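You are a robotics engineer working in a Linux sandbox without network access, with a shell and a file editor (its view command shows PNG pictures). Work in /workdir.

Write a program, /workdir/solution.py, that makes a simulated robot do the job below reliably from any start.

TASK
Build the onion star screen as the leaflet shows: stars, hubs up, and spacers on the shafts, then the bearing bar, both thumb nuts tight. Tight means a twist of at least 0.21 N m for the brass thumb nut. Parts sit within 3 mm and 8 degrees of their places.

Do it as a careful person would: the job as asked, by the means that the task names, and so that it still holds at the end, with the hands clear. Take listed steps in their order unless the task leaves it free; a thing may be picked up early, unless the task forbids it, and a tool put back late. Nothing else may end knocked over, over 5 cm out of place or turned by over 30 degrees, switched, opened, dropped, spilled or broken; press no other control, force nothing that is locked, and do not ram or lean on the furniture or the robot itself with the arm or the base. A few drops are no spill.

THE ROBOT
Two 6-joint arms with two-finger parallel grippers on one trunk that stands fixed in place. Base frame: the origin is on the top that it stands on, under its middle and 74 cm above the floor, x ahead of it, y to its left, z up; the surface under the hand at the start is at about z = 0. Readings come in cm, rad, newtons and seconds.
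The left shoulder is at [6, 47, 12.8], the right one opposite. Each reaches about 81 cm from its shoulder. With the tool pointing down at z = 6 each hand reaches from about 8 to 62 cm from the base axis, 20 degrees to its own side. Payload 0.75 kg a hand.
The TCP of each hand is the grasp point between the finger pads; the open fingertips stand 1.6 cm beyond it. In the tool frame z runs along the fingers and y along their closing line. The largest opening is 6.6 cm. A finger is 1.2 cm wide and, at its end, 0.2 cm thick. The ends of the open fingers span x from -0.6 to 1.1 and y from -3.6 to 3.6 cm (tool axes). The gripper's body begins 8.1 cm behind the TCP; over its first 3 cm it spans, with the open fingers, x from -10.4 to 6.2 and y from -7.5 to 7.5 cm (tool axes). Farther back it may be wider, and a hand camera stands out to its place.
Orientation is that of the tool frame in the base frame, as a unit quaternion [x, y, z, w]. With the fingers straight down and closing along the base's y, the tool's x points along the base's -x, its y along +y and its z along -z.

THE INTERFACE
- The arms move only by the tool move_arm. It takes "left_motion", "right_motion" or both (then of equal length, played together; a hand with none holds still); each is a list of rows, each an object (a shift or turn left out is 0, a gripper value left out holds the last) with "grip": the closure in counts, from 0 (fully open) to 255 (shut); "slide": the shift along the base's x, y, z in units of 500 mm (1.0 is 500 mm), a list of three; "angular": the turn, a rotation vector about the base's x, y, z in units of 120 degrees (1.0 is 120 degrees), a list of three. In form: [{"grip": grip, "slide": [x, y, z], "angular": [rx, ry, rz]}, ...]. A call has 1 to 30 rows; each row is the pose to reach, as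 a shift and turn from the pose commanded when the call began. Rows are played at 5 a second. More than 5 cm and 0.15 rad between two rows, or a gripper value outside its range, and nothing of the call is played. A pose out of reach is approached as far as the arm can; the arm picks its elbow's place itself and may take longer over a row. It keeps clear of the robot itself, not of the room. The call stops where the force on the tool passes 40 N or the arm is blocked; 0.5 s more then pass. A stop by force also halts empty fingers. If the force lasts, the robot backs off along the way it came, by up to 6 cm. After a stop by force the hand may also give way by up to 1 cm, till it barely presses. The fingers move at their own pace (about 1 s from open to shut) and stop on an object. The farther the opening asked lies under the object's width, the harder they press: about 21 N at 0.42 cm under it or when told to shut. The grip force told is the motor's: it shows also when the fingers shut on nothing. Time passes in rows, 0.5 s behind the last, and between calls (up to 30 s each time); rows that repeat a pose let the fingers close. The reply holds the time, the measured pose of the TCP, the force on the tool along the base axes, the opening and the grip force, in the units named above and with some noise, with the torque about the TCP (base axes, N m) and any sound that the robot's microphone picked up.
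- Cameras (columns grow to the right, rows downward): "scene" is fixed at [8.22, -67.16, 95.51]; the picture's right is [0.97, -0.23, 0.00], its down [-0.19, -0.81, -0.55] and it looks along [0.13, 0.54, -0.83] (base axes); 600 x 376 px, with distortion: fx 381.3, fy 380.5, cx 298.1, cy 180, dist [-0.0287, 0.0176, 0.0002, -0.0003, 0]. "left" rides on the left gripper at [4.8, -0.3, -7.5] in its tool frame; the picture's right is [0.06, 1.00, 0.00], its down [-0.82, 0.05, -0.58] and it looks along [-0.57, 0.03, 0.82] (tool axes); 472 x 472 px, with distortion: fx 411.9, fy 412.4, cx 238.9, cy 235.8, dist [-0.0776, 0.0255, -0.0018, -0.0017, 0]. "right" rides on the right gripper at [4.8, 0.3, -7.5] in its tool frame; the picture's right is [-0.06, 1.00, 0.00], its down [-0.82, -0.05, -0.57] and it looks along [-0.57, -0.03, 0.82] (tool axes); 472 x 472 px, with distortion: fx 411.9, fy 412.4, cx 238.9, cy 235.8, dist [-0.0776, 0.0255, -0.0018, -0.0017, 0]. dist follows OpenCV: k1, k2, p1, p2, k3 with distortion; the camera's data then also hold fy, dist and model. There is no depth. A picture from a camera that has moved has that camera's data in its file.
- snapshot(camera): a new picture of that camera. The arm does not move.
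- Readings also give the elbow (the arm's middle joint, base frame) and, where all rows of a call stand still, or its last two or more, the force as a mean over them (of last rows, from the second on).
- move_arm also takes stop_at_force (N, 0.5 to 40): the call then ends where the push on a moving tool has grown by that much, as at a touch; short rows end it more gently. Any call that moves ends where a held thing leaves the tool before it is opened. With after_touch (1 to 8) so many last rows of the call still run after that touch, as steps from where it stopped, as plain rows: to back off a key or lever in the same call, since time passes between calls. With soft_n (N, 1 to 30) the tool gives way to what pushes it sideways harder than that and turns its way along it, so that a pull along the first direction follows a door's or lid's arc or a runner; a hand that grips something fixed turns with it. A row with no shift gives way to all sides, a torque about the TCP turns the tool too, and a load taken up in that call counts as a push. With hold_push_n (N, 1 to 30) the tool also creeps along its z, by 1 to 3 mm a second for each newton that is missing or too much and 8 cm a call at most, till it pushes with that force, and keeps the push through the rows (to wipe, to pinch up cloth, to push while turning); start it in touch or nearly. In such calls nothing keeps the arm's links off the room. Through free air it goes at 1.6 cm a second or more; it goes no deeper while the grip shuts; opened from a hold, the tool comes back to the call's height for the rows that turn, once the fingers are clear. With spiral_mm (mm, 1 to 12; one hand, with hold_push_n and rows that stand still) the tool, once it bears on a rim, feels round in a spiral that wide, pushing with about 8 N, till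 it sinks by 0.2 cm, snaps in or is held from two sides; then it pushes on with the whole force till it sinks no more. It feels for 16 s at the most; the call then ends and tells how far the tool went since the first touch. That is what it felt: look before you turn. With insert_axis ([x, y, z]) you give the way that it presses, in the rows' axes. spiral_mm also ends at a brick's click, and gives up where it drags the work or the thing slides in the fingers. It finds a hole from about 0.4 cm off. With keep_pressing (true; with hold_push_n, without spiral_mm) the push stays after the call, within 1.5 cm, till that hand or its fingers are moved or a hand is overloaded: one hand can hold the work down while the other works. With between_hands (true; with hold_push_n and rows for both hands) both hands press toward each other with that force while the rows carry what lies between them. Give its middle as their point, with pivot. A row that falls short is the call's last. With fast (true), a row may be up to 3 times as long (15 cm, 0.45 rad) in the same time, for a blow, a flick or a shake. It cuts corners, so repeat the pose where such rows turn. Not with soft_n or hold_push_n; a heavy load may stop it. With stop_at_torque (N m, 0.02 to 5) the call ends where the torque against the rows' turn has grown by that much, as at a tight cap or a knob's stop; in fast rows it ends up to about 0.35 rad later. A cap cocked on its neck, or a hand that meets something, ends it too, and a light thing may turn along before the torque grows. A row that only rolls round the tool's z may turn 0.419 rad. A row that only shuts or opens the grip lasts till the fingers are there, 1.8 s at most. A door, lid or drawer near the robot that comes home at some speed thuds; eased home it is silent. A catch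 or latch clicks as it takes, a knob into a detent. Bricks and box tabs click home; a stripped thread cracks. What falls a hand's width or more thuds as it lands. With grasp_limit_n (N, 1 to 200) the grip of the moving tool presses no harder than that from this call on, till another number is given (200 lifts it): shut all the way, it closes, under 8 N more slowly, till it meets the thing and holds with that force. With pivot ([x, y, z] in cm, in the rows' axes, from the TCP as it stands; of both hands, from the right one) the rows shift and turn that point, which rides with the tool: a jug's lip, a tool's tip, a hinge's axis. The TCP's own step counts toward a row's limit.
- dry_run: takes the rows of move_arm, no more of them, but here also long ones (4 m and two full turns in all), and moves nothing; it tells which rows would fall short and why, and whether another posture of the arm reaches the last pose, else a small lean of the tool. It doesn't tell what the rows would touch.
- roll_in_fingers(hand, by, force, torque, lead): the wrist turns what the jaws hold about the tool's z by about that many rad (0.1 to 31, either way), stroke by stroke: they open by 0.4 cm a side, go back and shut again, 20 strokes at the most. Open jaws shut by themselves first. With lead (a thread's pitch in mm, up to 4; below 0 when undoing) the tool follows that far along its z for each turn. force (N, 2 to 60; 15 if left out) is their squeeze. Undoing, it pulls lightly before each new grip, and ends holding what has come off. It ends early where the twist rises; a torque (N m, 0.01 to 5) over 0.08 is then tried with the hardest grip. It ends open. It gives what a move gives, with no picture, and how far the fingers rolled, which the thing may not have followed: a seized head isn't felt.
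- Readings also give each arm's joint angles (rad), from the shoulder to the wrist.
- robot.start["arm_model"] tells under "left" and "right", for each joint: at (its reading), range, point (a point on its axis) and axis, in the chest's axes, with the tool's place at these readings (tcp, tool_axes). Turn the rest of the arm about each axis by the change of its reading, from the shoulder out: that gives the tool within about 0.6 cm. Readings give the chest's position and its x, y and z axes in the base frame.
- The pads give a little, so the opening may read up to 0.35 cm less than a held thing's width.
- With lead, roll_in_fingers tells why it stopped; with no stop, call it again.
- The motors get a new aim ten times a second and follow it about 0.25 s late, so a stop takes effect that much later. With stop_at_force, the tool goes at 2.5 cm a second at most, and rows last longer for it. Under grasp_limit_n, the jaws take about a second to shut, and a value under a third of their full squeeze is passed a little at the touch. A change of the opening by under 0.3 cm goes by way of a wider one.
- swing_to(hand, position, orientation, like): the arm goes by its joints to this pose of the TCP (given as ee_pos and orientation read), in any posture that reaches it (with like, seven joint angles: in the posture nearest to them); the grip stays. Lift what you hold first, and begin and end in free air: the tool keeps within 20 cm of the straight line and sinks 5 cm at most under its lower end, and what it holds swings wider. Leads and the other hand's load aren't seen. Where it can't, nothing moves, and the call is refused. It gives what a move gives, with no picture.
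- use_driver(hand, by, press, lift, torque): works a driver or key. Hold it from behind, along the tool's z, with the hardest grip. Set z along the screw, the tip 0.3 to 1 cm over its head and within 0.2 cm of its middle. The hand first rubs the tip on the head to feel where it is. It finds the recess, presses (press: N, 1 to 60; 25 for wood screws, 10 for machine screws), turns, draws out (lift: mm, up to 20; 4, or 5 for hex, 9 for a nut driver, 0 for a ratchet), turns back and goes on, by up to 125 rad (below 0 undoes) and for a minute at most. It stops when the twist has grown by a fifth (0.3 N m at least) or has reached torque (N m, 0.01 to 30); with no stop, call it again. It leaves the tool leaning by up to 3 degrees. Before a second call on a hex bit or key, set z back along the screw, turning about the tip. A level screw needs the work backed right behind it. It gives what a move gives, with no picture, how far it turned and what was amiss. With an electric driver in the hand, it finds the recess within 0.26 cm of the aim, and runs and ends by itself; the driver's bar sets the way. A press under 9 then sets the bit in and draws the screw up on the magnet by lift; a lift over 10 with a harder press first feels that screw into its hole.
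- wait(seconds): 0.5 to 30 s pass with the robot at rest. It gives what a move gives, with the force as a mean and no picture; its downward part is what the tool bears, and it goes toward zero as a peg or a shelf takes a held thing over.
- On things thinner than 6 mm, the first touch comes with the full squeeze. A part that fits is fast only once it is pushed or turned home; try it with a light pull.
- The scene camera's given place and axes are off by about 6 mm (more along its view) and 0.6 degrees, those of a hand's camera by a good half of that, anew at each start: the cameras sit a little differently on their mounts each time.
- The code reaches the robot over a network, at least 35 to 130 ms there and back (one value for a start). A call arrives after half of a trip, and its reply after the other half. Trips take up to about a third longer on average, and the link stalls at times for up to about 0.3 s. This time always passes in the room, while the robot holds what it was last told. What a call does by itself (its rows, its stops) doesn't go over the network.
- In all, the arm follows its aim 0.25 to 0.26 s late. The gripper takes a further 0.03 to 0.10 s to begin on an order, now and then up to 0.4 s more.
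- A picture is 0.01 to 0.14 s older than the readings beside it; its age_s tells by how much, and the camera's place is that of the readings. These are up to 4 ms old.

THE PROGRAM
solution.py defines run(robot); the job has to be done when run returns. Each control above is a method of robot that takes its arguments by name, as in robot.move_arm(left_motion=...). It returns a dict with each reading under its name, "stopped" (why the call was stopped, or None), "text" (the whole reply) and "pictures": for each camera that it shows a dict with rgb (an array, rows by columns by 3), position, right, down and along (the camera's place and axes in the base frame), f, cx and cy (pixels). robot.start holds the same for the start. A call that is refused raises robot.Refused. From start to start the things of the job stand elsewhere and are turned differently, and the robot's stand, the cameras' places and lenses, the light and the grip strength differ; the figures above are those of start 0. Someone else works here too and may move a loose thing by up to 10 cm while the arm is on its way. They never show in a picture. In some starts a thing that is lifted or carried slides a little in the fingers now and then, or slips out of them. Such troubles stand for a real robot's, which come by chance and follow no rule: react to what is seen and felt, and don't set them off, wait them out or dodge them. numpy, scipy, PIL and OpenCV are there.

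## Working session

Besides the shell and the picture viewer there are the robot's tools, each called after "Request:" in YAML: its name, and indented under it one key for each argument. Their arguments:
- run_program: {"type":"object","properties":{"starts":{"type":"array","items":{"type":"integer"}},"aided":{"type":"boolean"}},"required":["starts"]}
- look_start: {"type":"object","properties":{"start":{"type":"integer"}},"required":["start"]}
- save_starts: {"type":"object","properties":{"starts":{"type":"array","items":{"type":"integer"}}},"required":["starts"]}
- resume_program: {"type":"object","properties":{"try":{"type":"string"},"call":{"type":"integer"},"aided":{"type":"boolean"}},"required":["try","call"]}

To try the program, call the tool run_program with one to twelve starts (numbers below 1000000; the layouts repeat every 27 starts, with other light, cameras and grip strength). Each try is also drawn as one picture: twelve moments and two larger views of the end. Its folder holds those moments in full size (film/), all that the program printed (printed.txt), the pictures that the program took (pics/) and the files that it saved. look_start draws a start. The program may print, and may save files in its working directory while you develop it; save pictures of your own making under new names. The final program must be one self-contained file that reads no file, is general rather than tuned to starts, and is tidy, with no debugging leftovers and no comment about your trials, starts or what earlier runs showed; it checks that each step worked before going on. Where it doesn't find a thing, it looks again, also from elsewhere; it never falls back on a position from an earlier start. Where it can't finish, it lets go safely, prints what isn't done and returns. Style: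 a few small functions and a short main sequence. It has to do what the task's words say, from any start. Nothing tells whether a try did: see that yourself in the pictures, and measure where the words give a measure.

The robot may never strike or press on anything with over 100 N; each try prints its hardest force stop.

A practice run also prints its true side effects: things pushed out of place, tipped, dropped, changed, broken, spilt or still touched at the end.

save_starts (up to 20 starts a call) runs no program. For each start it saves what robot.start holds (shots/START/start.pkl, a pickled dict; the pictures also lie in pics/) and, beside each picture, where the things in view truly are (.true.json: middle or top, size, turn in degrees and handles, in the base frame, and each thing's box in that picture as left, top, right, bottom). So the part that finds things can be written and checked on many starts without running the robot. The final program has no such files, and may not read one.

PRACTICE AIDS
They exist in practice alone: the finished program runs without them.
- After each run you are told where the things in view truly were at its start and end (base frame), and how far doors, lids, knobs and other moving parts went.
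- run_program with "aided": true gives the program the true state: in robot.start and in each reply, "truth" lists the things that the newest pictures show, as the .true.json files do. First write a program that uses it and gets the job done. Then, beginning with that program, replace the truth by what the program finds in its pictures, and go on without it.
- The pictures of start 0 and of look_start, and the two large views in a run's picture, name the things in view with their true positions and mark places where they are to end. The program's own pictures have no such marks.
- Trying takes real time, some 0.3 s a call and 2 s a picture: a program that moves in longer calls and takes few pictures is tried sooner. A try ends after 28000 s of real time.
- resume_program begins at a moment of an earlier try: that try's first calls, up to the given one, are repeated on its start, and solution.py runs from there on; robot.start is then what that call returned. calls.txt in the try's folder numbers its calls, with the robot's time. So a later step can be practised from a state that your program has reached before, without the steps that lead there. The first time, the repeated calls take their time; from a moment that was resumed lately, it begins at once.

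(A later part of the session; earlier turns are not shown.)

```bash
cd /workdir && cat src/d_arm.py src/e_find.py src/f_cal.py
```

```text
# ---------------------------------------------------------------- one arm

WIDE_OPEN = 6.6
ELBOW_ROOM = 51.0


class Trouble(Exception):
    """A step didn't work."""


def camera_pose(picture):
    axes = Rotation.from_matrix(np.c_[picture["right"], picture["down"], picture["along"]])
    return from_twist(np.r_[picture["position"], axes.as_rotvec()])


class Arm:
    """Moves an arm in true poses. Its errors are six joint offsets, six joint gains and the camera mount's twist."""

    def __init__(self, robot, side):
        self.robot, self.side = robot, side
        self.shoulder = np.add(robot.start["arm_model"][side]["point"][1], robot.start["chest position"]).round(1)
        self.sign = np.sign(self.shoulder[1])
        self.posture = np.array([-self.sign, 0.6, 1.0, 0.0, 1.4, 0.0])
        self.errors = np.zeros(18)
        self.white = np.full(3, 150.0)
        self.way = np.zeros(6)
        self.note(robot.start)
        self.given_mount = inv(self.reading) @ camera_pose(robot.start["pictures"][side])
        self.goal = self.joints()

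    def note(self, reply):
        turn = Rotation.from_quat(reply[self.side + "_orientation"])
        self.reading = from_twist(np.r_[reply[self.side + "_ee_pos"], turn.as_rotvec()])
        self.width = reply[self.side + "_width"]
        self.force = np.array(reply[self.side + "_contact_force"])
        self.holding = self.width > 0.4 and reply[self.side + "_grasp_force"] > 5
        self.reply = reply
        for k in reply:  # DEBUG
            if not k.startswith(('left', 'right', 'chest', 'pictures', 'text', 'time', 'stopped', 'arm_model')): print('KEY', k, reply[k], reply['time'])  # DEBUG
        return reply

    def offsets(self, q):
        return self.errors[:6] + self.errors[6:12] * (q - self.posture)

    def joints(self, reading=None):
        q = inverse(self.shoulder, self.reading if reading is None else reading)
        return q + self.offsets(q)

    def pose(self, reading=None):
        return forward(self.shoulder, self.joints(reading))

    def aim(self):
        return forward(self.shoulder, self.goal)

    def mount(self):
        return self.given_mount @ from_twist(self.errors[12:])

    def rebase(self, share=1.0):
        """Count further moves from where the arm has got to."""
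        self.goal = self.goal + share * (self.joints() - self.goal)

    def command(self):
        """The pose to ask for: each joint leads its goal by as much as friction will hold it back."""
        return forward(self.shoulder, self.goal - self.offsets(self.goal) + FRICTION_LAG * self.way)

    def play(self, path, opening=None, slack=False, **options):
        """Run through a list of joint angles. False if the arm was stopped."""
        for first in range(0, len(path), 30):
            rows, start = [], self.command()
            for q in path[first:first + 30]:
                self.way = np.clip(self.way + (q - self.goal) / 0.0005, -1, 1) * (not slack)
                self.goal = q
                pose = self.command()
                rows.append({"slide": list((pose - start)[:3, 3] / 50),
                             "angular": list(to_twist(pose @ inv(start))[3:] / (120 * DEG))})
                if opening is not None:
                    rows[-1]["grip"] = round(255 * (1 - opening / WIDE_OPEN))
            self.note(self.robot.move_arm(**{self.side + "_motion": rows}, **options))
            MOVES.append(dict(side=self.side, start=start, end=pose, goal=self.goal, way=self.way, joints=self.joints(), rows=len(rows), pic=len(LOG), tag=[sys._getframe(k).f_code.co_name for k in (1, 2, 3)], reply={k.replace(self.side + '_', ''): v for k, v in self.reply.items() if k.startswith((self.side, 'time', 'stopped'))}))  # DEBUG
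            if self.reply["stopped"]:
                print('STOP', self.side, self.reply['stopped'].split(';')[0][11:], self.reply['time'], self.pose()[:3, 3].round(2), self.force)  # DEBUG
                self.way = np.zeros(6)
                self.rebase()
                return False
        return True

    def reaches(self, pose, spare=0.0):
        q = inverse(self.shoulder, pose)
        read = q - self.offsets(q)
        elbow_y = self.shoulder[1] + UPPER_ARM * np.sin(q[1] + CRANK) * np.sin(q[0])
        return min(*(read - JOINT_LOW), *(JOINT_HIGH - read), (ELBOW_ROOM - abs(elbow_y)) / 20) > spare

    def line(self, poses, stride=3.0):
        """Joint angles along straight lines through the poses, in rows that are a stride apart at most."""
        path, ahead = [self.goal], [inverse(self.shoulder, pose) for pose in poses]
        while ahead:
            here, there = forward(self.shoulder, path[-1]), forward(self.shoulder, ahead[0])
            step = to_twist(inv(here) @ there)
            rows = max(norm(step[:3]) / stride, norm(step[3:]) / 0.09)
            count = np.ceil(rows)
            if rows < 1.15:
                path.append(ahead.pop(0))
            else:
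                between = forward(self.shoulder, path[-1] + (ahead[0] - path[-1]) / count)
                between[:3, 3] = (here + (there - here) / count)[:3, 3]
                ahead.insert(0, inverse(self.shoulder, between))
            if len(path) + len(ahead) > 400:
                raise Trouble("the way is out of reach")
        return path[1:] + path[-1:]

    def move(self, *poses, stride=3.0, **options):
        return self.play(self.line(poses, stride), **options)

    def grip(self, opening, **options):
        self.play([self.goal] * 4, opening, **options)

    def settle(self, pose, tolerance, points=((0, 0, 1.6),)):
        """Come down on a pose in free air, again and again, until the points of the tool are where they should be."""
        for attempt in range(8):
            self.move(raised(pose, 0.6), raised(pose, 0.6), raised(pose, 0.3), pose, stride=1.5)
            miss = apply(self.pose(), points) - apply(pose, points)
            if norm(miss * [1, 1, 0.5], axis=1).max() < tolerance:
                break
            self.rebase(0.6 if attempt else 0.9)
        dbg('settle', attempt + 1, miss)  # DEBUG

    def view(self, picture, reading, width):
        reading = reading.copy()
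        reading[:3, :3] = (camera_pose(picture) @ inv(self.given_mount))[:3, :3]
        view = View(picture, self.pose(reading) @ self.mount(), self.white)
        view.reading, view.width = reading, width
        for side in (1, -1):
            view.cover((FINGER + [0, width / 2, 0]) * [1, side, 1], self.pose(reading))
        return view

    def look(self):
        picture = self.robot.snapshot(camera=self.side)["pictures"][self.side]
        LOG.append(dict(side=self.side, picture=picture, reading=self.reading, width=self.width, errors=self.errors.copy(), white=self.white, given=self.given_mount, tag=sys._getframe(1).f_code.co_name, note=NOTE[0]))  # DEBUG
        return self.view(picture, self.reading, self.width)
import sys, pickle  # DEBUG
LOG, NOTE, MOVES = [], [''], []  # DEBUG
def dbg(*a):  # DEBUG
    print('  [%d]' % len(LOG), *[np.round(x, 2).tolist() if isinstance(x, (np.ndarray, float, np.floating)) else x for x in a])  # DEBUG
def brief(p):  # DEBUG
    t = to_twist(p @ turn_z(-yaw_of(p))); return np.r_[t[:3], (t[3:5] / DEG).round(1), round(yaw_of(p) / DEG, 1)]  # DEBUG


# ---------------------------------------------------------------- finding things by colour and shape

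CELL = 0.2


def grid_of(radius):
    ticks = CELL * np.arange(-round(radius / CELL), round(radius / CELL) + 1)
    return np.stack(np.meshgrid(ticks, ticks, [0.0], indexing="ij"), -1)[:, :, 0]


def ramp(value, low, high):
    return np.clip((value - low) / (high - low), 0, 1)


def likeness(colours, name):
    """How much each pixel looks like the named stuff, from 0 to 1."""
    red, green, blue = np.moveaxis(np.log(colours + 0.03), -1, 0)
    warm, yellow = red - green, green - blue
    if name == "frame":
        return ramp(yellow, 0.08, 0.22) * ramp(abs(warm - 0.12), 0.3, 0.2)
    if name == "orange star":
        return ramp(warm, 0.3, 0.5)
    if name == "green star":
        return ramp(-warm, 0.2, 0.4)
    if name == "spacer":
        return ramp(colours.max(-1), 0.65, 0.48) * ramp(abs(warm) + abs(yellow), 0.45, 0.3)
    if name == "thumb nut":
        return ramp(yellow, 0.15, 0.35) * ramp(abs(warm - 0.2), 0.32, 0.22)
    return ramp(red - blue, 0.3, 0.6)


def spots(view, name, stencil, around, radius, yaws):
    """Poses, best first, where the stuff fills a stencil's inside but not its surround; each with its score."""
    grid = grid_of(radius)
    pixels = view.project(grid, around)
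    evidence = ((2 * likeness(view.colours(pixels), name) - 1) * view.shows(pixels)).astype(np.float32)
    scores = []
    for yaw in yaws:
        inside, surround = stencil(yaw)
        kernel = (inside / inside.sum() - surround / surround.sum()) / 2
        scores.append(cv2.filter2D(evidence, -1, kernel.astype(np.float32), borderType=cv2.BORDER_CONSTANT))
    best, turn = np.max(scores, 0), np.argmax(scores, 0)
    peaks = zip(*np.nonzero((best == ndimage.maximum_filter(best, 21)) & (best > 0.2)))
    return [(best[at], around @ shift(*grid[at]) @ turn_z(yaws[turn[at]])) for at in sorted(peaks, key=lambda at: -best[at])]


def frame_stencil(yaw):
    beyond = (abs(apply(turn_z(-yaw), grid_of(17))[..., :2]) - BASE_CORNERS[1]).max(-1)
    return beyond < 0, (beyond > 0) & (beyond < 2)


@cache
def star_stencil(yaw):
    distance = norm(grid_of(5), axis=-1)
    star = (distance < 1.5).astype(np.uint8)
    cv2.fillPoly(star, [((corners @ turn_z(-yaw)[:2, :2] + 5) / CELL)[:, ::-1].round().astype(np.int32)
                        for corners in STAR_ARMS], 1)
    return star > 0, (star == 0) & (distance < 4.6)


def disc_stencil(yaw):
    distance = norm(grid_of(3), axis=-1)
    return distance < 1.45, (distance > 1.7) & (distance < 2.8)


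def bushes_stencil(yaw):
    distance = np.min([norm(apply(turn_z(-yaw), grid_of(8)) - [0, y, 0], axis=-1) for y in SHAFTS], 0)
    return (distance > 0.5) & (distance < 0.9), (distance > 1.1) & (distance < 1.9)


@dataclass(eq=False)
class Kind:
    """A sort of part. It looks the same after a turn by its period; the fingertips hold it at one of its grip heights."""
    name: str
    outline: object
    shape: object
    stencil: object
    period: float
    height: float
    width: float
    grip_heights: tuple


ORANGE_STAR = Kind("orange star", *with_holes(partial(star_outline, ORANGE), BORE), star_stencil, 60 * DEG, HUB_HEIGHT, 3.0, (1.5,))
GREEN_STAR = Kind("green star", *with_holes(partial(star_outline, GREEN), BORE), star_stencil, 60 * DEG, HUB_HEIGHT, 3.0, (1.5,))
SPACER = Kind("spacer", *with_holes(spacer_outline, BORE), disc_stencil, 60 * DEG, HUB_HEIGHT, 3.0, (0.8, 1.5))
NUT = Kind("thumb nut", nut_outline, nut_shape, disc_stencil, 20 * DEG, NUT_HEIGHT, 3.0, (0.4,))
BAR = Kind("bearing bar", *with_holes(bar_outline, BAR_HOLES), bushes_stencil, 180 * DEG, BAR_HEIGHT, 4.0, (-0.2,))
KIT = {ORANGE_STAR: 6, GREEN_STAR: 2, SPACER: 7, NUT: 2, BAR: 1}


@dataclass(eq=False)
class Part:
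    kind: Kind
    pose: np.ndarray
    support: float = 1.0

    def distance(self, pose):
        return norm((self.pose - pose)[:2, 3])


def fit_part(view, kind, guess, spread):
    """Fit the outline first, then the whole shape. A round outline leaves the turn open, so several are tried."""
    is_round = kind.stencil is disc_stencil
    turns = kind.period * np.array([0, 0.25, -0.25, 0.5] if is_round else [0])
    scale = view.picture["f"] / norm((view.camera - guess)[:3, 3])
    reaches = [max(2, round(scale * span)) for span in (1.3, 0.7, 0.35, 0.2, 0.1, 0.05)]
    rough = view.fit(kind.outline, guess, spread[:5] + [0.002] if is_round else spread, reaches[:4]).pose
    fits = [view.fit(kind.shape, rough @ turn_z(turn), spread, reaches[3:]) for turn in turns]
    return max(fits, key=lambda fit: fit.support)


def find_standing(view, kind, around, radius):
    """The parts of a kind that stand upright in a square round a place."""
    foot, level = (REST_HEIGHT, BAR_HEIGHT) if kind is BAR else (0.0, 1.0)
    yaws = [0.0] if kind.stencil is disc_stencil else np.arange(0, kind.period, 5 * DEG)
    parts = []
    for score, spot in spots(view, kind.name, kind.stencil, shift(*around[:2, 3], foot + level), radius, yaws):
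        if score > 0.4:
            fit = fit_part(view, kind, raised(spot, -level), [1, 1, 0.2, 0.004, 0.004, 0.3])
            DET.append((kind.name, score, fit.support, fit.pose))  # DEBUG
            parts += [Part(kind, fit.pose, fit.support * score)] * bool(fit.support > 0.65)
    return parts
DET = []  # DEBUG


def find_leaflet(views):
    """The pose at which the leaflet's white margin is brightest against what lies beside it."""
    edge = np.vstack([straight(a, b, 16) for a, b in zip(LEAFLET[:3], LEAFLET[1:4])])
    inward = 0.45 * np.cross([-0.866, 0, 0.5], edge[:, 3:6])
    places = np.array(list(itertools.product(np.arange(44, 64, 0.4), np.arange(-14, 14, 0.4), [0])))
    yaws = np.arange(-3, 4) * DEG
    scores = np.zeros((len(yaws), len(places)))
    for (row, yaw), view in itertools.product(enumerate(yaws), views):
        inner, outer = (view.project(places[:, None] + apply(turn_z(yaw), edge[:, :3] + k * inward)) for k in (1, -1))
        rise = (view.colours(inner) - view.colours(outer)).mean(-1)
        scores[row] += (rise.clip(-0.1, 0.25) * view.shows(inner) * view.shows(outer)).sum(1)
    row, place = np.unravel_index(scores.argmax(), scores.shape)
    return shift(*places[place]) @ turn_z(yaws[row])


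# ---------------------------------------------------------------- calibration on the empty frame

CALIBRATION_EYES = [(26, 12, 34, 60), (22, 2, 32, 150), (16, 20, 32, 150), (37, 29, 27, 120),
                    (25, 36, 27, 0), (34, 10, 32, -30), (16, 14, 32, -30), (24, 18, 27, 60)]
ERROR_SPREAD = np.r_[[0.015, 0.01, 0.01, 0.05, 0.05, 0.05], [0.003] * 6, [0.4] * 3, [0.007] * 3]
MIDDLE = shift(31, 0, 0)


def sight_frame(view, known):
    if known is not None:
        return view.fit(frame_shape, known, [0.3] * 3 + [0.01] * 3, (4, 3, 2, 2))
    found = spots(view, "frame", frame_stencil, raised(MIDDLE, 1), 28, np.arange(-21, 22, 3) * DEG)
    guess = raised(found[0][1], -1) if found else MIDDLE
    return view.fit(base_shape, guess, [2] * 3 + [0.06] * 3, (24, 16, 10, 6, 4, 3))


def table_colour(views):
    """The table fills most of the pictures and is less yellow than the wood, the leaflet and the walls."""
    pixels = np.vstack([view.picture["rgb"][view.open > 0][::20] for view in views]) + 1.0
    yellow = (pixels[:, 0] + pixels[:, 1]) / pixels[:, 2]
    return np.median(pixels[yellow <= np.percentile(yellow, 60)], 0)


def adjust(arms, frame, sightings):
    """The arms' errors and the frame's pose that explain best where the cameras saw the frame."""
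    def misfit(values):
        for arm, errors in zip(arms, values[3:].reshape(2, -1)):
            arm.errors = errors * ERROR_SPREAD
        misses = [values[3:]]
        for arm, reading, seen, weight in sightings:
            miss = weight @ to_twist(inv(arm.pose(reading) @ arm.mount() @ seen) @ shift(*values[:2]) @ turn_z(values[2]))
            misses.append(miss / (1 + miss @ miss / 25) ** 0.3)
        return np.concatenate(misses)

    start = np.r_[frame[:2, 3], yaw_of(frame), np.ravel([arm.errors / ERROR_SPREAD for arm in arms])]
    values = least_squares(misfit, start, ftol=1e-4).x
    return shift(*values[:2]) @ turn_z(values[2]), norm(misfit(values)[36:].reshape(-1, 6), axis=1)


def calibrate(arms, shots):
    """Set the arms' errors from pairs of arm and view. Gives the frame's pose, or None if too few views agree."""
    for arm in arms:
        arm.white = table_colour([view for owner, view in shots if owner is arm])
    frame = None
    for _ in range(3):
        sightings = []
        for arm, shot in shots:
            view = arm.view(shot.picture, shot.reading, shot.width)
            fit = sight_frame(view, frame)
            if fit.support > 0.55:
                doubt = inv(fit.information + 1e-3 * np.eye(6)) + np.diag(np.square([0.02, 0.02, 0.03] + [0.001] * 3))
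                sightings.append((arm, view.reading, inv(view.camera) @ fit.pose, inv(np.linalg.cholesky(doubt))))
            SUP.append([fit.support] * 2)  # DEBUG
        frame, misses = adjust(arms, MIDDLE if frame is None else frame, sightings)
    print('cal', frame[:2, 3].round(2), round(yaw_of(frame) / DEG, 2), 'misses', np.sort(misses)[[len(misses) // 2, -3, -2, -1]].round(1), len(misses))  # DEBUG
    agreeing = [sighting[0] for sighting, miss in zip(sightings, misses) if miss < 6]
    return frame if all(agreeing.count(arm) >= 6 for arm in arms) else None
SUP = []  # DEBUG
```

```bash
cd /workdir && cat src/g_world.py src/h_plan.py
```

```text
# ---------------------------------------------------------------- what stands where

MAP_CORNER = np.array([-20.0, -70.0, 0.0])
MAP = MAP_CORNER + CELL * np.stack(np.mgrid[:500, :700, :1], -1)[:, :, 0]
WALL_X, WALL_Y = 74.0, 58.5
MARGINS = (2.0, 1.0, 0.4)


class Bench:
    """The frame, the leaflet, the loose parts and the parts that are already fitted."""

    def __init__(self, arms, frame, leaflet):
        self.arms, self.frame, self.leaflet = arms, frame, leaflet
        self.loose, self.fitted, self.rests = [], [], []
        self.fixed = np.where((MAP[..., 0] > WALL_X) | (abs(MAP[..., 1]) > WALL_Y), 99.0, 0.0)
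        x, y, _ = np.moveaxis(apply(inv(leaflet), MAP), -1, 0)
        self.fixed += (x > 0) * (abs(y) < LEAFLET[0, 1]) * (0.4 + x * LEAFLET[0, 2] / LEAFLET[0, 0])
        raise_disc(self.fixed, np.eye(4), 5.0, 99)
        for arm in arms:
            raise_disc(self.fixed, shift(*arm.shoulder[:2]), 10.5, 2.0)
            raise_disc(self.fixed, shift(*arm.shoulder[:2]), 8.0, 17.0)
        raise_box(self.fixed, frame, BASE_CORNERS[1], 1.35)
        raise_box(self.fixed, frame, (1.3, 16.0), 0.8)
        for y in SHAFTS + POSTS:
            raise_disc(self.fixed, frame @ shift(y=y), 0.8, POST_TOP)
            raise_disc(self.fixed, frame @ shift(y=y), 0.5, SHAFT_TOP if y in SHAFTS else STUD_TOP)

    def relief(self, without=None, also=()):
        heights = self.fixed.copy()
        for rest in self.rests:
            raise_box(heights, rest, (3.3, 0.7), REST_HEIGHT)
        for part in self.loose + self.fitted + list(also):
            if part is without:
                continue
            if part.kind is BAR:
                raise_box(heights, part.pose, (2.0, 13.5), BAR_HEIGHT)
            else:
                raise_disc(heights, part.pose, 1.5, part.kind.height)
            if part.kind.stencil is star_stencil:
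                raise_disc(heights, part.pose, 4.1, 1.15)
        return Relief(heights)

    def missing(self):
        return [kind for kind in KIT if sum(part.kind is kind for part in self.loose + self.fitted) < KIT[kind]]

    def notice(self, part):
        """Take in a sighting of a loose part, unless it is on the frame or known better already."""
        if (abs((inv(self.frame) @ part.pose)[:2, 3]) < BASE_CORNERS[1]).all():
            return
        same = [other for other in self.loose if other.kind is part.kind and (part.kind is BAR or other.distance(part.pose) < 2.5)]
        self.loose = [other for other in self.loose if other not in same] + [max([part] + same, key=lambda p: p.support)]

    def search(self, view, kinds):
        middle = view.camera @ shift(z=-view.camera[2, 3] / view.camera[2, 2])
        view.cover(LEAFLET, self.leaflet)
        parts = [part for kind in kinds for part in find_standing(view, kind, middle, 0.75 * view.camera[2, 3] + 3)]
        for part in parts:
            self.notice(part)
        return [part for part in parts if part in self.loose]


def near(pose, radius):
    low, high = (((pose[:2, 3] + k * radius - MAP_CORNER[:2]) / CELL).clip(0).astype(int) for k in (-1, 1))
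    return np.s_[low[0]:high[0] + 2, low[1]:high[1] + 2]


def raise_disc(heights, pose, radius, top):
    area = near(pose, radius)
    inside = norm((MAP[area] - pose[:3, 3])[..., :2], axis=-1) < radius
    heights[area] = np.maximum(heights[area], inside * (pose[2, 3] + top))


def raise_box(heights, pose, half, top):
    area = near(pose, norm(half))
    inside = (abs(apply(turn_z(-yaw_of(pose)), MAP[area] - pose[:3, 3])[..., :2]) < half).all(-1)
    heights[area] = np.maximum(heights[area], inside * (pose[2, 3] + top))


class Relief:
    """The height of the obstacles over the table, with each of them widened by each of the margins."""

    def __init__(self, heights):
        self.widened = {margin: cv2.dilate(heights.astype(np.float32),
                                           (norm(grid_of(margin), axis=-1) < margin + 0.01).astype(np.uint8))
                        for margin in MARGINS}

    def overlap(self, body, pose, margin):
        """How far a body must be raised from the pose to be free; below 0, how far it can sink."""
        points = apply(pose, body)
        cells = ((points - MAP_CORNER)[:, :2] / CELL).round().astype(int).clip(0, np.array(MAP.shape[:2]) - 1)
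        return (self.widened[margin][cells[:, 0], cells[:, 1]] - points[:, 2]).max()

    def route(self, arm, pose, body):
        """Poses that lead the arm to the pose, over whatever stands in the way."""
        start, end = arm.goal, inverse(arm.shoulder, pose)
        sweep = norm(apply(pose, body) - apply(arm.pose(), body), axis=1).max() + 8 * abs(end - start)[5]
        legs = int(sweep / 4) + 2
        share = np.linspace(0, 1, 6 * legs + 1)[:, None]
        for margin, tuck in itertools.product(MARGINS, (0, 0.25, 0.5, -0.3)):
            joints = start + share * (end - start) + tuck * np.sin(np.pi * share) * [0, -0.7, 1, 0, -0.5, 0]
            poses = [forward(arm.shoulder, q) for q in joints]
            lifts = [max(0.0, self.overlap(body, between, margin) + 0.6 * margin) for between in poses]
            lifts = ndimage.maximum_filter1d(lifts, 13)[::6]
            lifts = np.minimum(np.maximum.accumulate(lifts), np.maximum.accumulate(lifts[::-1])[::-1])
            way = [raised(between, lift) for between, lift in zip(poses[::6], lifts)]
            if lifts.max() < 20 and all(arm.reaches(between, -0.04) for between in way):
                return way + way[-1:] + [pose]
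        return None


# ---------------------------------------------------------------- choosing how to take a part

FINGERTIPS = shift(0.27, 0, 1.6)
HOVER = 2.5
ROOM_TO_GRASP, ROOM_TO_RELEASE = 1.2, 0.8


@dataclass
class Seat:
    """Where a part is to go, and how far above that it must be held to get there."""
    kind: Kind
    pose: np.ndarray
    entry: float
    on_frame: bool = True


@dataclass
class Plan:
    cost: float
    arm: Arm
    part: Part
    hold: np.ndarray
    seat: Seat

    @property
    def grasp(self):
        return self.part.pose @ self.hold


def hold_of(heading, tilt, height):
    """The tool's pose in the part's frame."""
    return shift(z=height + 0.6 * abs(np.sin(tilt))) @ pointing(heading, tilt) @ inv(FINGERTIPS)


def strain(arm, pose, rise):
    """A cost for working between a pose and one above it; infinite if the arm can't."""
    if not (arm.reaches(pose, 0.08) and arm.reaches(raised(pose, rise), 0.08)):
        return np.inf
    q = inverse(arm.shoulder, raised(pose, rise))
    return 1.5 * q[3] ** 2 + 0.3 * q[5] ** 2 + 6 * max(0, 0.9 - q[2])


def crowding(relief, body, pose):
    return sum(cost for margin, cost in zip(MARGINS, (0.5, 2.0, np.inf)) if relief.overlap(body, pose, margin) > 0)


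def placing(arm, relief, seat, hold):
    """The cheapest of the alike turns of a part on its seat: the cost and the part's pose."""
    body, options = hand_body(seat.kind.width + ROOM_TO_RELEASE), []
    for turn in np.arange(0, 2 * np.pi - 0.01, seat.kind.period):
        pose = seat.pose @ turn_z(turn)
        cost = strain(arm, pose @ hold, seat.entry + 1.6)
        if cost < np.inf and seat.on_frame and seat.kind.height == HUB_HEIGHT:
            fall = max(0.0, relief.overlap(body, pose @ hold, MARGINS[-1]) + 0.5)
            cost += 0.5 * fall if pose[2, 3] + fall < HEX_TOP - 1.2 else np.inf
        elif cost < np.inf:
            cost += crowding(relief, body, pose @ hold)
        options.append((cost, pose))
    return min(options, key=lambda option: option[0])


def plan_transfer(arm, relief, part, seat):
    """The best way for an arm to take a part and put it on a seat, or None."""
    kind, best = part.kind, None
    headings = (-90, 90) if kind is BAR else range(0, 360, 10)
    tilts = (0,) if kind is NUT and seat.on_frame else (15, 20, 25, 8, 32, 0, 40, -10, 50, -20)
    for height, tilt in itertools.product(kind.grip_heights, tilts):
        basic = ((tilt - tilts[0]) / 15) ** 2 + 2 * (height - kind.grip_heights[0])
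        for heading in headings if best is None or basic < best.cost else ():
            hold = hold_of(heading * DEG, tilt * DEG, height)
            cost, limit = basic + strain(arm, part.pose @ hold, HOVER + 2), best.cost if best else np.inf
            if cost < limit:
                cost += crowding(relief, hand_body(kind.width + ROOM_TO_GRASP), part.pose @ hold)
            if cost < limit:
                cost += placing(arm, relief, seat, hold)[0]
            if cost < limit:
                best = Plan(cost, arm, part, hold, seat)
    return best


def cheapest(plans):
    return min(filter(None, plans), key=lambda plan: plan.cost, default=None)


def free_places(bench, part):
    """Places on the table with room all round for a part, the roomiest first."""
    taken = bench.relief(part).widened[MARGINS[-1]] > 0
    room = ndimage.distance_transform_edt(~taken) * CELL - (4.2 if part.kind.stencil is star_stencil else 1.5)
    cells = sorted(zip(*np.nonzero(room[::10, ::10] > 1.2)), key=lambda cell: -room[::10, ::10][cell])
    places = []
    for place in (MAP[::10, ::10][cell] for cell in cells):
        if 10 < place[0] < 48 and abs(place[1]) < 36 and all(norm(place - other) > 6 for other in places):
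            places.append(place)
    return [shift(*place) for place in places]


def plan_by_way_of_table(bench, part, seat, later=()):
    """A plan that puts the part down at a place from which one of the arms can fit it well."""
    now, then, plans = bench.relief(part), bench.relief(part, later), []
    for place in free_places(bench, part):
        first = cheapest(plan_transfer(arm, now, part, Seat(part.kind, place, 1.5, False)) for arm in bench.arms)
        second = first and cheapest(plan_transfer(arm, then, Part(part.kind, place), seat) for arm in bench.arms)
        if second:
            first.cost += 2 * second.cost
            plans.append(first)
            if second.cost < 3.5:
                break
    return cheapest(plans)


def viewpoints(arm, relief, target, distance, heading):
    """Tool poses from which the camera sees the target, the best first."""
    options = []
    for pitch, turn in itertools.product((25, 10, 40, -10, 52, 62), (0, -25, 25, -50, 50, -90, 90)):
        bearing = heading + turn * DEG
        eye = target + apply(turn_z(bearing) @ turn_y(-pitch * DEG), distance * UP)
        pose = aiming(eye, target, bearing)
        cost = strain(arm, pose, 0) + abs(pitch - 25) / 20 + abs(turn) / 60
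        if cost < np.inf and relief.overlap(hand_body(WIDE_OPEN), pose, MARGINS[1]) < -1:
            hidden = relief.overlap(np.linspace(target, eye, 30)[3:], np.eye(4), MARGINS[1]) > 0
            options.append((cost + 4 * hidden, pose))
    return [pose for _, pose in sorted(options, key=lambda option: option[0])]
```

```bash
cd /workdir && cat src/i_look.py src/j_carry.py
```

```text
# ---------------------------------------------------------------- looking around

SURVEY = [((20, 14, 36), (14, 8), 80), ((20, 28, 36), (15, 26), 60), ((29, 30, 38), (33, 28), 40),
          ((36, 18, 34), (48, 8), 40), ((38, 25, 34), (56, 21), 15), ((44, 42, 34), (54, 43), 0), ((28, 45, 38), (30, 46), 0)]


def parking(arm):
    return shift(28, 42 * arm.sign, 24) @ pointing(0)


def round_of(arm):
    """The poses from which an arm looks at the frame, then at its half of the table."""
    mirror = np.array([1, arm.sign, 1])
    looks = [(eye[:3], (31, 2, 3), eye[3]) for eye in CALIBRATION_EYES] + [(eye, (*at, 0), turn) for eye, at, turn in SURVEY]
    return [aiming(mirror * eye, mirror * target, -arm.sign * turn * DEG) for eye, target, turn in looks]


def survey(arms):
    """Calibrate both arms on the frame and find everything on the table."""
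    for arm in arms:
        arm.move(parking(arm), opening=WIDE_OPEN)
    shots, overviews = [], []
    for arm in arms:
        for number, pose in enumerate(round_of(arm)):
            arm.rebase()
            arm.move(pose)
            (shots if number < len(CALIBRATION_EYES) else overviews).append((arm, arm.look()))
        arm.move(parking(arm))
    frame = calibrate(arms, shots)
    for arm in arms:
        arm.rebase()
    if frame is None:
        raise Trouble("the frame wasn't found")
    views = [arm.view(view.picture, view.reading, view.width) for arm, view in overviews + shots]
    bench = Bench(arms, frame, find_leaflet([view for view in views[:len(overviews)] if 33 < view.camera[0, 3] < 41]))
    for view in views:
        if view.camera[2, 2] < -0.75:
            bench.search(view, KIT)
    bench.rests = [part.pose @ shift(0, y, -REST_HEIGHT) for part in bench.loose if part.kind is BAR for y in (-8.5, 8.5)]
    dbg('leaflet', brief(bench.leaflet), 'found', [sum(p.kind is k for p in bench.loose) for k in KIT])  # DEBUG
    return bench


def travel(bench, arm, goals, body=None):
    """Go to the first of the goals that can be got to. Without a body, the hand goes open and empty."""
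    relief, opening = bench.relief(), WIDE_OPEN if body is None else None
    way = next(filter(None, (relief.route(arm, goal, hand_body(opening) if opening else body) for goal in goals)), None)
    if way is None:
        raise Trouble("there is no free way for the arm")
    if not arm.move(*way, opening=opening):
        raise Trouble("the arm was stopped on its way")
    arm.rebase()


def park(bench, but=None):
    for arm in bench.arms:
        if arm is not but and norm((arm.pose() - parking(arm))[:3, 3]) > 5:
            travel(bench, arm, [parking(arm)])


def look_at(bench, arm, target, distance, heading):
    relief = bench.relief()
    park(bench, but=arm)
    travel(bench, arm, (pose for farther in (0, 6, 12)
                        for pose in viewpoints(arm, relief, target, distance + farther, heading)[:5]))
    return arm.look()


def seek(bench, arm):
    """Look for missing parts: first round where the hand is, then all over the table."""
    place, heading = arm.pose()[:3, 3] * [1, 1, 0], yaw_of(arm.pose())
    looks = [(arm, viewpoints(arm, bench.relief(), place, 32, heading + turn * DEG)[:5]) for turn in (0, 80, -80)]
    looks += [(other, [pose]) for other in sorted(bench.arms, key=lambda other: other is not arm) for pose in round_of(other)]
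    for other, goals in looks:
        if bench.missing():
            with suppress(Trouble):
                park(bench, but=other)
                travel(bench, other, goals)
                found = bench.search(other.look(), bench.missing())
                for p in found: SHOW(p.kind, p.pose)  # DEBUG
                dbg('seek', other.side, [p.pose[:3, 3].round(1).tolist() for p in found], 'missing', len(bench.missing()))  # DEBUG


# ---------------------------------------------------------------- taking and carrying a part

def inspect(bench, arm, part, heading):
    """Look at a loose part and its neighbours from close by. Gives the part as it stands now."""
    view = look_at(bench, arm, part.pose[:3, 3] + part.kind.height * UP, 24 if part.kind is BAR else 17, heading)
    bench.loose.remove(part)
    for other in bench.search(view, KIT):
        if other.kind is part.kind and other.distance(part.pose) < 2.5:
            SHOW(part.kind, other.pose)  # DEBUG
            dbg('inspect', brief(other.pose), 'moved', (other.pose - part.pose)[:3, 3], other.support)  # DEBUG
            return other
    raise Trouble(f"the {part.kind.name} isn't where it was")


def approach(bench, plan):
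    """Bring the open fingers over a plan's part. Gives the plan as it stands after looking closely."""
    arm, kind = plan.arm, plan.part.kind
    part = inspect(bench, arm, plan.part, yaw_of(plan.grasp))
    plan = plan_transfer(arm, bench.relief(part), part, plan.seat)
    if plan is None:
        raise Trouble(f"the {kind.name} can't be taken as planned")
    dbg('plan', arm.side, plan.cost, 'heading', yaw_of(plan.grasp) / DEG, 'tilt', 180 - lean_of(plan.hold) / DEG)  # DEBUG
    arm.grip(kind.width + ROOM_TO_GRASP)
    travel(bench, arm, [raised(plan.grasp, HOVER + 0.6)], hand_body(kind.width + ROOM_TO_GRASP))
    arm.settle(raised(plan.grasp, HOVER - 0.6), 0.2)
    fit = fit_part(arm.look(), kind, part.pose, [0.3] * 3 + [0.004, 0.004, 0.05])
    SHOW(kind, fit.pose)  # DEBUG
    dbg('pre', brief(inv(part.pose) @ fit.pose), fit.support)  # DEBUG
    if fit.support < 0.6 or part.distance(fit.pose) > 0.5:
        bench.loose.remove(part)
        raise Trouble(f"the {kind.name} has moved")
    part.pose = fit.pose
    return plan


def pick(bench, plan):
    """Take a plan's part off the table. Gives the tool's pose in the part's frame."""
    arm = plan.arm
    arm.move(raised(plan.grasp, 1.2), plan.grasp, stride=0.7)
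    dbg('down', (arm.pose() - plan.grasp)[:3, 3], arm.force)  # DEBUG
    arm.grip(0)
    hold = inv(plan.part.pose) @ arm.pose()
    bench.loose.remove(plan.part)
    arm.move(raised(plan.grasp, HOVER + 0.5), stride=1.0)
    return measure_hold(arm, plan.part.kind, hold)


def measure_hold(arm, kind, hold):
    """How the part really sits in the fingers."""
    view = arm.look()
    tool = arm.pose(view.reading)
    fit = fit_part(view, kind, tool @ inv(hold), [0.3] * 3 + [0.05, 0.05, 0.1])
    SHOW(kind, fit.pose)  # DEBUG
    dbg('hold', brief(turn_z(-yaw_of(hold)) @ hold @ inv(tool) @ fit.pose @ turn_z(yaw_of(hold))), 'sup', fit.support, 'w', arm.width, arm.reply[arm.side + '_grasp_force'])  # DEBUG
    if not arm.holding:
        raise Trouble(f"the {kind.name} isn't in the fingers")
    if fit.support < 0.55:
        raise Trouble(f"the {kind.name} sits askew in the fingers")
    return inv(fit.pose) @ tool


def load_of(kind, hold):
    """Points on the hand and on the part in it, in the tool frame."""
    x, y = (2.0, 13.5) if kind is BAR else (4.2, 4.2) if kind.stencil is star_stencil else (1.5, 1.5)
    points = block((-x, x), (-y, y), (0, 0), 0.5)
    return np.vstack([hand_body(kind.width), apply(inv(hold), points[norm(points, axis=1) < y + 0.2])])


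def bring(bench, arm, seat, hold):
    """Carry the part to just above its seat. Gives the part's pose on the seat, and the hold as it is then."""
    holes = [(0, y, 0) for y in (POSTS if seat.kind is BAR else (-1, 1))]
    for attempt in range(4):
        cost, pose = placing(arm, bench.relief(), seat, hold)
        if cost == np.inf:
            raise Trouble(f"the {seat.kind.name} sits askew in the fingers")
        travel(bench, arm, [raised(pose @ hold, seat.entry + 1.4)], load_of(seat.kind, hold))
        hold = measure_hold(arm, seat.kind, hold)
        arm.settle(raised(pose @ hold, seat.entry + 0.4), 0.1 if seat.kind in (BAR, NUT) else 0.15, apply(inv(hold), holes))
        before, hold = hold, measure_hold(arm, seat.kind, hold)
        if abs(apply(before @ inv(hold), holes) - holes).max() < 0.08:
            break
    return pose, hold


def let_go(arm, kind, rise):
    arm.grip(kind.width + ROOM_TO_RELEASE)
    arm.move(raised(arm.aim(), rise), stride=2.0)


def set_down(bench, arm, kind, grasp, hold):
    """Put the held part on the table, with the tool at the pose of the grasp."""
    travel(bench, arm, [raised(grasp, HOVER)], load_of(kind, hold))
    arm.settle(raised(grasp, 1.3), 0.25)
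    arm.move(grasp, stride=0.4, stop_at_force=8)
    let_go(arm, kind, HOVER + 0.5)
    bench.loose.append(Part(kind, grasp @ inv(hold), 0.0))
```

```bash
cd /workdir && cat src/k_fit.py src/l_main.py src/w_debug.py; cat resume.py ed.py
```

```text
# ---------------------------------------------------------------- fitting a part

THREAD_PITCH = 0.125
TIGHT = 0.3


def lower(arm, pose, hold, heights, wiggle):
    """Lower the held part from height to height, wiggling it where it catches. Gives the height that it got to."""
    caught = arm.force[2] + 5
    for height in heights:
        level = raised(pose, height - pose[2, 3])
        free = arm.move(level @ hold, stride=0.5, stop_at_force=20)
        dbg('sink', height, brief(inv(level) @ arm.pose() @ inv(hold)), arm.force, caught - 5)  # DEBUG
        if free and arm.force[2] > caught:
            free = arm.move(*[level @ nudge @ hold for nudge in wiggle for _ in range(2)], level @ hold)
            dbg('WIGGLED', height, brief(inv(level) @ arm.pose() @ inv(hold)), arm.force); arm.look()  # DEBUG
        if not free or arm.force[2] > caught + 2:
            break
    return (arm.pose() @ inv(hold))[2, 3]


def put_over(bench, arm, seat, hold, heights, enough, wiggle):
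    """Bring the held part over its shaft or studs and down, at least to the height that is enough."""
    for _ in range(3):
        pose, hold = bring(bench, arm, seat, hold)
        if lower(arm, pose, hold, heights, wiggle) < enough or not arm.holding:
            return pose, hold
        arm.move(raised(pose @ hold, seat.entry + 1.5), stride=1.0)
    raise Trouble(f"the {seat.kind.name} doesn't go on")


def circling(radius, turn=0.0):
    return [shift(radius * np.cos(k), radius * np.sin(k)) @ turn_z(turn * np.sin(2.3 * k)) for k in range(13)]


def check_seat(bench, arm, kind, pose):
    """Whether a part shows at its place on the frame."""
    def shape(eye):
        edges = kind.outline(eye)
        on_frame = np.c_[apply(inv(bench.frame) @ pose, edges[:, :3]), np.arange(len(edges))]
        return edges[unhidden(on_frame, apply(inv(bench.frame) @ pose, eye), UPRIGHTS)[:, 3].astype(int)]

    for heading in (20, 60, 140):
        view = look_at(bench, arm, pose[:3, 3] + kind.height * UP, 28 - pose[2, 3] / 2, -arm.sign * heading * DEG)
        fit = view.fit(shape, pose, [0.1, 0.1, 0.15, 0.01, 0.01, 0.07], (5, 3, 2))
        SHOW(kind, fit.pose)  # DEBUG
        dbg('seated', brief(inv(pose) @ fit.pose), fit.support)  # DEBUG
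        if fit.support > 0.5 and abs(fit.pose[2, 3] - pose[2, 3]) < 0.45:
            return True
    return False


def slide_on(bench, arm, seat, hold):
    """Lower a star or spacer over its shaft as far as the hand can follow it."""
    twisting = [turn_z(turn * DEG) for turn in (5, 10, 15, 5, -5, -10, -15)]
    pose, hold = put_over(bench, arm, seat, hold, [SHAFT_TOP - 0.7, HEX_TOP - 0.4, HEX_TOP - 1.1], HEX_TOP - 0.3, twisting)
    fall = max(0.0, bench.relief().overlap(hand_body(seat.kind.width + ROOM_TO_RELEASE), pose @ hold, MARGINS[-1]) + 0.5)
    dbg('fall', fall, 'heading', yaw_of(pose @ hold) / DEG)  # DEBUG
    lowest = pose[2, 3] + fall
    height = lower(arm, pose, hold, np.linspace(HEX_TOP - 1.1, lowest, int((HEX_TOP - lowest) / 4) + 2)[1:], circling(0.1))
    let_go(arm, seat.kind, STUD_TOP + 0.5 - height)
    return pose


def lay_on(bench, arm, seat, hold):
    """Lower the bar over the studs and the shafts' ends."""
    pose, hold = put_over(bench, arm, seat, hold, np.linspace(STUD_TOP - 0.5, POST_TOP - 0.1, 4), SHAFT_TOP - 0.4,
                          circling(0.15, 0.6 * DEG))
    let_go(arm, BAR, 4.0)
    return pose


def roll(arm, angle, step, **options):
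    """Turn the hand clockwise about the fingertips."""
    tips = arm.aim() @ FINGERTIPS
    angles = np.linspace(0, angle, int(abs(angle) / step) + 2)[1:]
    return arm.play([inverse(arm.shoulder, tips @ turn_z(turn) @ inv(FINGERTIPS)) for turn in angles], slack=True, **options)


def regrip(arm, seat, height, wrist):
    """Let go of the nut, roll the wrist back and grip again. Gives how high the nut stands above its seat."""
    arm.grip(NUT.width + 1.6, slack=True)
    roll(arm, wrist - arm.goal[5], 0.4, fast=True)
    fit = fit_part(arm.look(), NUT, raised(seat.pose, height), [0.15, 0.15, 0.3, 0.02, 0.02, 0.3])
    SHOW(NUT, fit.pose)  # DEBUG
    if fit.support < 0.55 or norm((fit.pose - seat.pose)[:2, 3]) > 0.5:
        raise Trouble("the thumb nut isn't on its stud")
    arm.settle(shift(*fit.pose[:3, 3]) @ hold_of(yaw_of(arm.aim()), 0, 0.35), 0.15)
    arm.grip(0, slack=True)
    dbg('nut', brief(inv(seat.pose) @ fit.pose), fit.support, 'w', arm.width)  # DEBUG
    return fit.pose[2, 3] - seat.pose[2, 3]


def twist(arm, angle, torque):
    """Turn the held nut by up to the angle. True if its twist rose to the torque."""
    return not roll(arm, angle, 0.14 if angle > 1 else 0.06, stop_at_torque=torque) and "torque" in arm.reply["stopped"]


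def screw_on(bench, arm, seat, hold):
    """Set a nut on its stud, run it down and tighten it."""
    put_over(bench, arm, seat, hold, [STUD_TOP - 0.3, STUD_TOP - 0.6], STUD_TOP - 0.22, circling(0.15))
    height = STUD_TOP - 0.4 - seat.pose[2, 3]
    twist(arm, 2.0 - arm.goal[5], 0.15)
    for _ in range(16):
        height = regrip(arm, seat, height, -2.0)
        if twist(arm, 4.0, 0.15) and height < 0.25 or height < -0.1:
            break
    CHECK(bench, 'seated nut')  # DEBUG
    firm = 0
    for stroke in range(16):
        height = regrip(arm, seat, height, arm.goal[5] - 0.05 if firm else 0.3 * (stroke % 3) - 0.5)
        firm = firm + 1 if twist(arm, 0.35, TIGHT) else 0
        if firm == 2 and height < 0.25:
            let_go(arm, NUT, 3.0)
            return seat.pose
    raise Trouble("the thumb nut doesn't get tight")


# ---------------------------------------------------------------- the job

def seats_of(frame):
    """The leaflet's steps: five layers of stars and spacers, the bar, the nuts."""
    seats = []
    for layer in range(5):
        z = COLLAR_TOP + layer * HUB_HEIGHT
        row = ((SPACER, 0), (SPACER, 2), (GREEN_STAR, 1)) if layer % 2 else ((SPACER, 1), (ORANGE_STAR, 0), (ORANGE_STAR, 2))
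        seats += [Seat(kind, frame @ shift(0, SHAFTS[shaft], z), SHAFT_TOP - z) for kind, shaft in row]
    seats.append(Seat(BAR, raised(frame, POST_TOP), STUD_TOP - POST_TOP))
    return seats + [Seat(NUT, frame @ shift(0, y, POST_TOP + BAR_HEIGHT), STUD_TOP - POST_TOP - BAR_HEIGHT) for y in POSTS]


def choose(bench, seat):
    """A plan for the seat. Parts close to the frame go first, and each side's parts go to that side."""
    def rank(part):
        x, y, _ = (inv(bench.frame) @ part.pose)[:3, 3]
        side = np.sign(round((inv(bench.frame) @ seat.pose)[1, 3]))
        return (-side * y if side else abs(y)) - 100 * (part.kind is SPACER and np.hypot(x, max(0, abs(y) - 7)) < 10)

    parts = sorted((part for part in bench.loose if part.kind is seat.kind), key=rank)
    for part in parts:
        relief = bench.relief(part)
        plan = cheapest(plan_transfer(arm, relief, part, seat) for arm in bench.arms)
        if plan and plan.cost < 8:
            return plan
    for plan in filter(None, (plan_by_way_of_table(bench, part, seat) for part in parts)):
        return plan
    raise Trouble(f"no {seat.kind.name} can be reached")


def carry_out(bench, plan):
    """Take a plan's part to its seat. If that fails with the part still in the hand, it is put back."""
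    plan = approach(bench, plan)
    arm, seat, kind = plan.arm, plan.seat, plan.seat.kind
    try:
        hold = pick(bench, plan)
        if not seat.on_frame:
            return set_down(bench, arm, kind, placing(arm, bench.relief(), seat, hold)[1] @ hold, hold)
        pose = {BAR: lay_on, NUT: screw_on}.get(kind, slide_on)(bench, arm, seat, hold)
    except Trouble:
        if arm.holding:
            set_down(bench, arm, kind, raised(plan.grasp, 0.2), plan.hold)
        raise
    bench.fitted.append(Part(kind, pose))
    if kind is not NUT and not check_seat(bench, arm, kind, pose):
        raise SystemError('not seated')  # DEBUG


def fill(bench, seat):
    """Get a part onto the seat, trying again after any trouble."""
    arm = bench.arms[0]
    for _ in range(6):
        try:
            seek(bench, arm)
            plan = choose(bench, seat)
            arm = plan.arm
            print('==', seat.kind.name, brief(inv(bench.frame) @ seat.pose)[1:3].round(1), 'from', plan.part.pose[:2, 3].round(1), '' if plan.seat.on_frame else 'VIA %s' % plan.seat.pose[:2, 3], 't', max(a.reply['time'] for a in bench.arms))  # DEBUG
            CHECK(bench, seat.kind.name)  # DEBUG
            carry_out(bench, plan)
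            if plan.seat is seat:
                return
        except Trouble as trouble:
            print(f"Trying again: {trouble}.")
            CHECK(bench, 'trouble')  # DEBUG
            if 'reached' in str(trouble): break  # DEBUG
    raise Trouble(f"a {seat.kind.name} couldn't be fitted")


def work(robot):
    bench = RESTORE(robot) if RESUME[0] else survey([Arm(robot, "left"), Arm(robot, "right")])
    for seat in seats_of(bench.frame)[len(bench.fitted):]:
        fill(bench, seat)
    park(bench)
    print('ALL DONE')  # DEBUG
import builtins  # DEBUG
CALLS, CHECKS, RESUME, TEXT = [0], [], [None], []  # DEBUG
def print(*a):  # DEBUG
    TEXT.append(' '.join(map(str, a)))  # DEBUG
class Counting:  # DEBUG
    def __init__(s, r): s.r, s.start, s.Refused = r, r.start, r.Refused  # DEBUG
    def __getattr__(s, n):  # DEBUG
        def g(**k):  # DEBUG
            reply = getattr(s.r, n)(**k); CALLS[0] += 1; return reply  # DEBUG
        return g  # DEBUG
def SHOW(kind, pose):  # DEBUG
    if LOG: LOG[-1].setdefault('show', []).append((kind.name, pose))  # DEBUG
def CHECK(bench, name, **extra):  # DEBUG
    pack = lambda parts: [dict(vars(p), kind=p.kind.name) for p in parts]  # DEBUG
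    CHECKS.append(pickle.loads(pickle.dumps(dict(name=name, call=CALLS[0], extra=extra, arms=[{k: v for k, v in vars(a).items() if k not in ('robot', 'reply')} for a in bench.arms], bench={k: pack(v) if k in ('loose', 'fitted') else v for k, v in vars(bench).items() if k not in ('arms', 'fixed')}))))  # DEBUG
    print('CHECK', len(CHECKS) - 1, name, 'call', CALLS[0])  # DEBUG
def RESTORE(robot, c=None):  # DEBUG
    c, arms = c or RESUME[0], []  # DEBUG
    for state in c['arms']: a = Arm.__new__(Arm); vars(a).update(state, robot=robot, reply=robot.start); arms.append(a)  # DEBUG
    bench, kinds = Bench(arms, c['bench']['frame'], c['bench']['leaflet']), {k.name: k for k in KIT}  # DEBUG
    vars(bench).update({k: [Part(**dict(p, kind=kinds[p['kind']])) for p in v] if k in ('loose', 'fitted') else v for k, v in c['bench'].items()})  # DEBUG
    CALLS[0] = c['call']  # DEBUG
    if 'left_ee_pos' in robot.start: [a.note(robot.start) for a in arms]  # DEBUG
    return bench  # DEBUG
def run(robot):  # DEBUG
    import traceback  # DEBUG
    try:  # DEBUG
        work(Counting(robot))  # DEBUG
    except Exception:  # DEBUG
        print(traceback.format_exc())  # DEBUG
    for l in LOG: l['picture'] = {k: v for k, v in l['picture'].items() if k != 'rgb'} | {'png': cv2.imencode('.png', l['picture']['rgb'])[1]}  # DEBUG
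    pickle.dump((robot.start, LOG, CHECKS, MOVES), open('log.pkl', 'wb'))  # DEBUG
    open('log.txt', 'w').write('\n'.join(TEXT))  # DEBUG
    builtins.print('\n'.join([t[-300:] for t in TEXT if t.startswith(('Try', 'Trace', 'ALL', 'KEY', 'Not'))])[-900:])  # DEBUG
# resume.py run_start check [extra files]: builds solution.py that starts from a checkpoint
import pickle,sys,os,base64,zlib,glob
r,s=sys.argv[1].split('_');d=glob.glob('/workdir/runs/%03d_start%s'%(int(r),s))[0]
C=pickle.load(open(d+'/checks.pkl','rb')) if os.path.exists(d+'/checks.pkl') else pickle.load(open(d+'/log.pkl','rb'))[2]
c=C[int(sys.argv[2])]
open('/tmp/res.py','w').write('import base64,zlib\nRESUME[0]=pickle.loads(zlib.decompress(base64.b64decode(%r)))\n'%base64.b64encode(zlib.compress(pickle.dumps(c))))
os.system('./build.sh /tmp/res.py '+' '.join(sys.argv[3:]));print(os.path.basename(d),'call',c['call'],c['name'])
def rep(f,*pairs):
    f='/workdir/src/'+f if '/' not in f else f;s=open(f).read()
    for a,b in zip(pairs[::2],pairs[1::2]):
        assert s.count(a)==1,(f,s.count(a),a);s=s.replace(a,b)
    open(f,'w').write(s)
```

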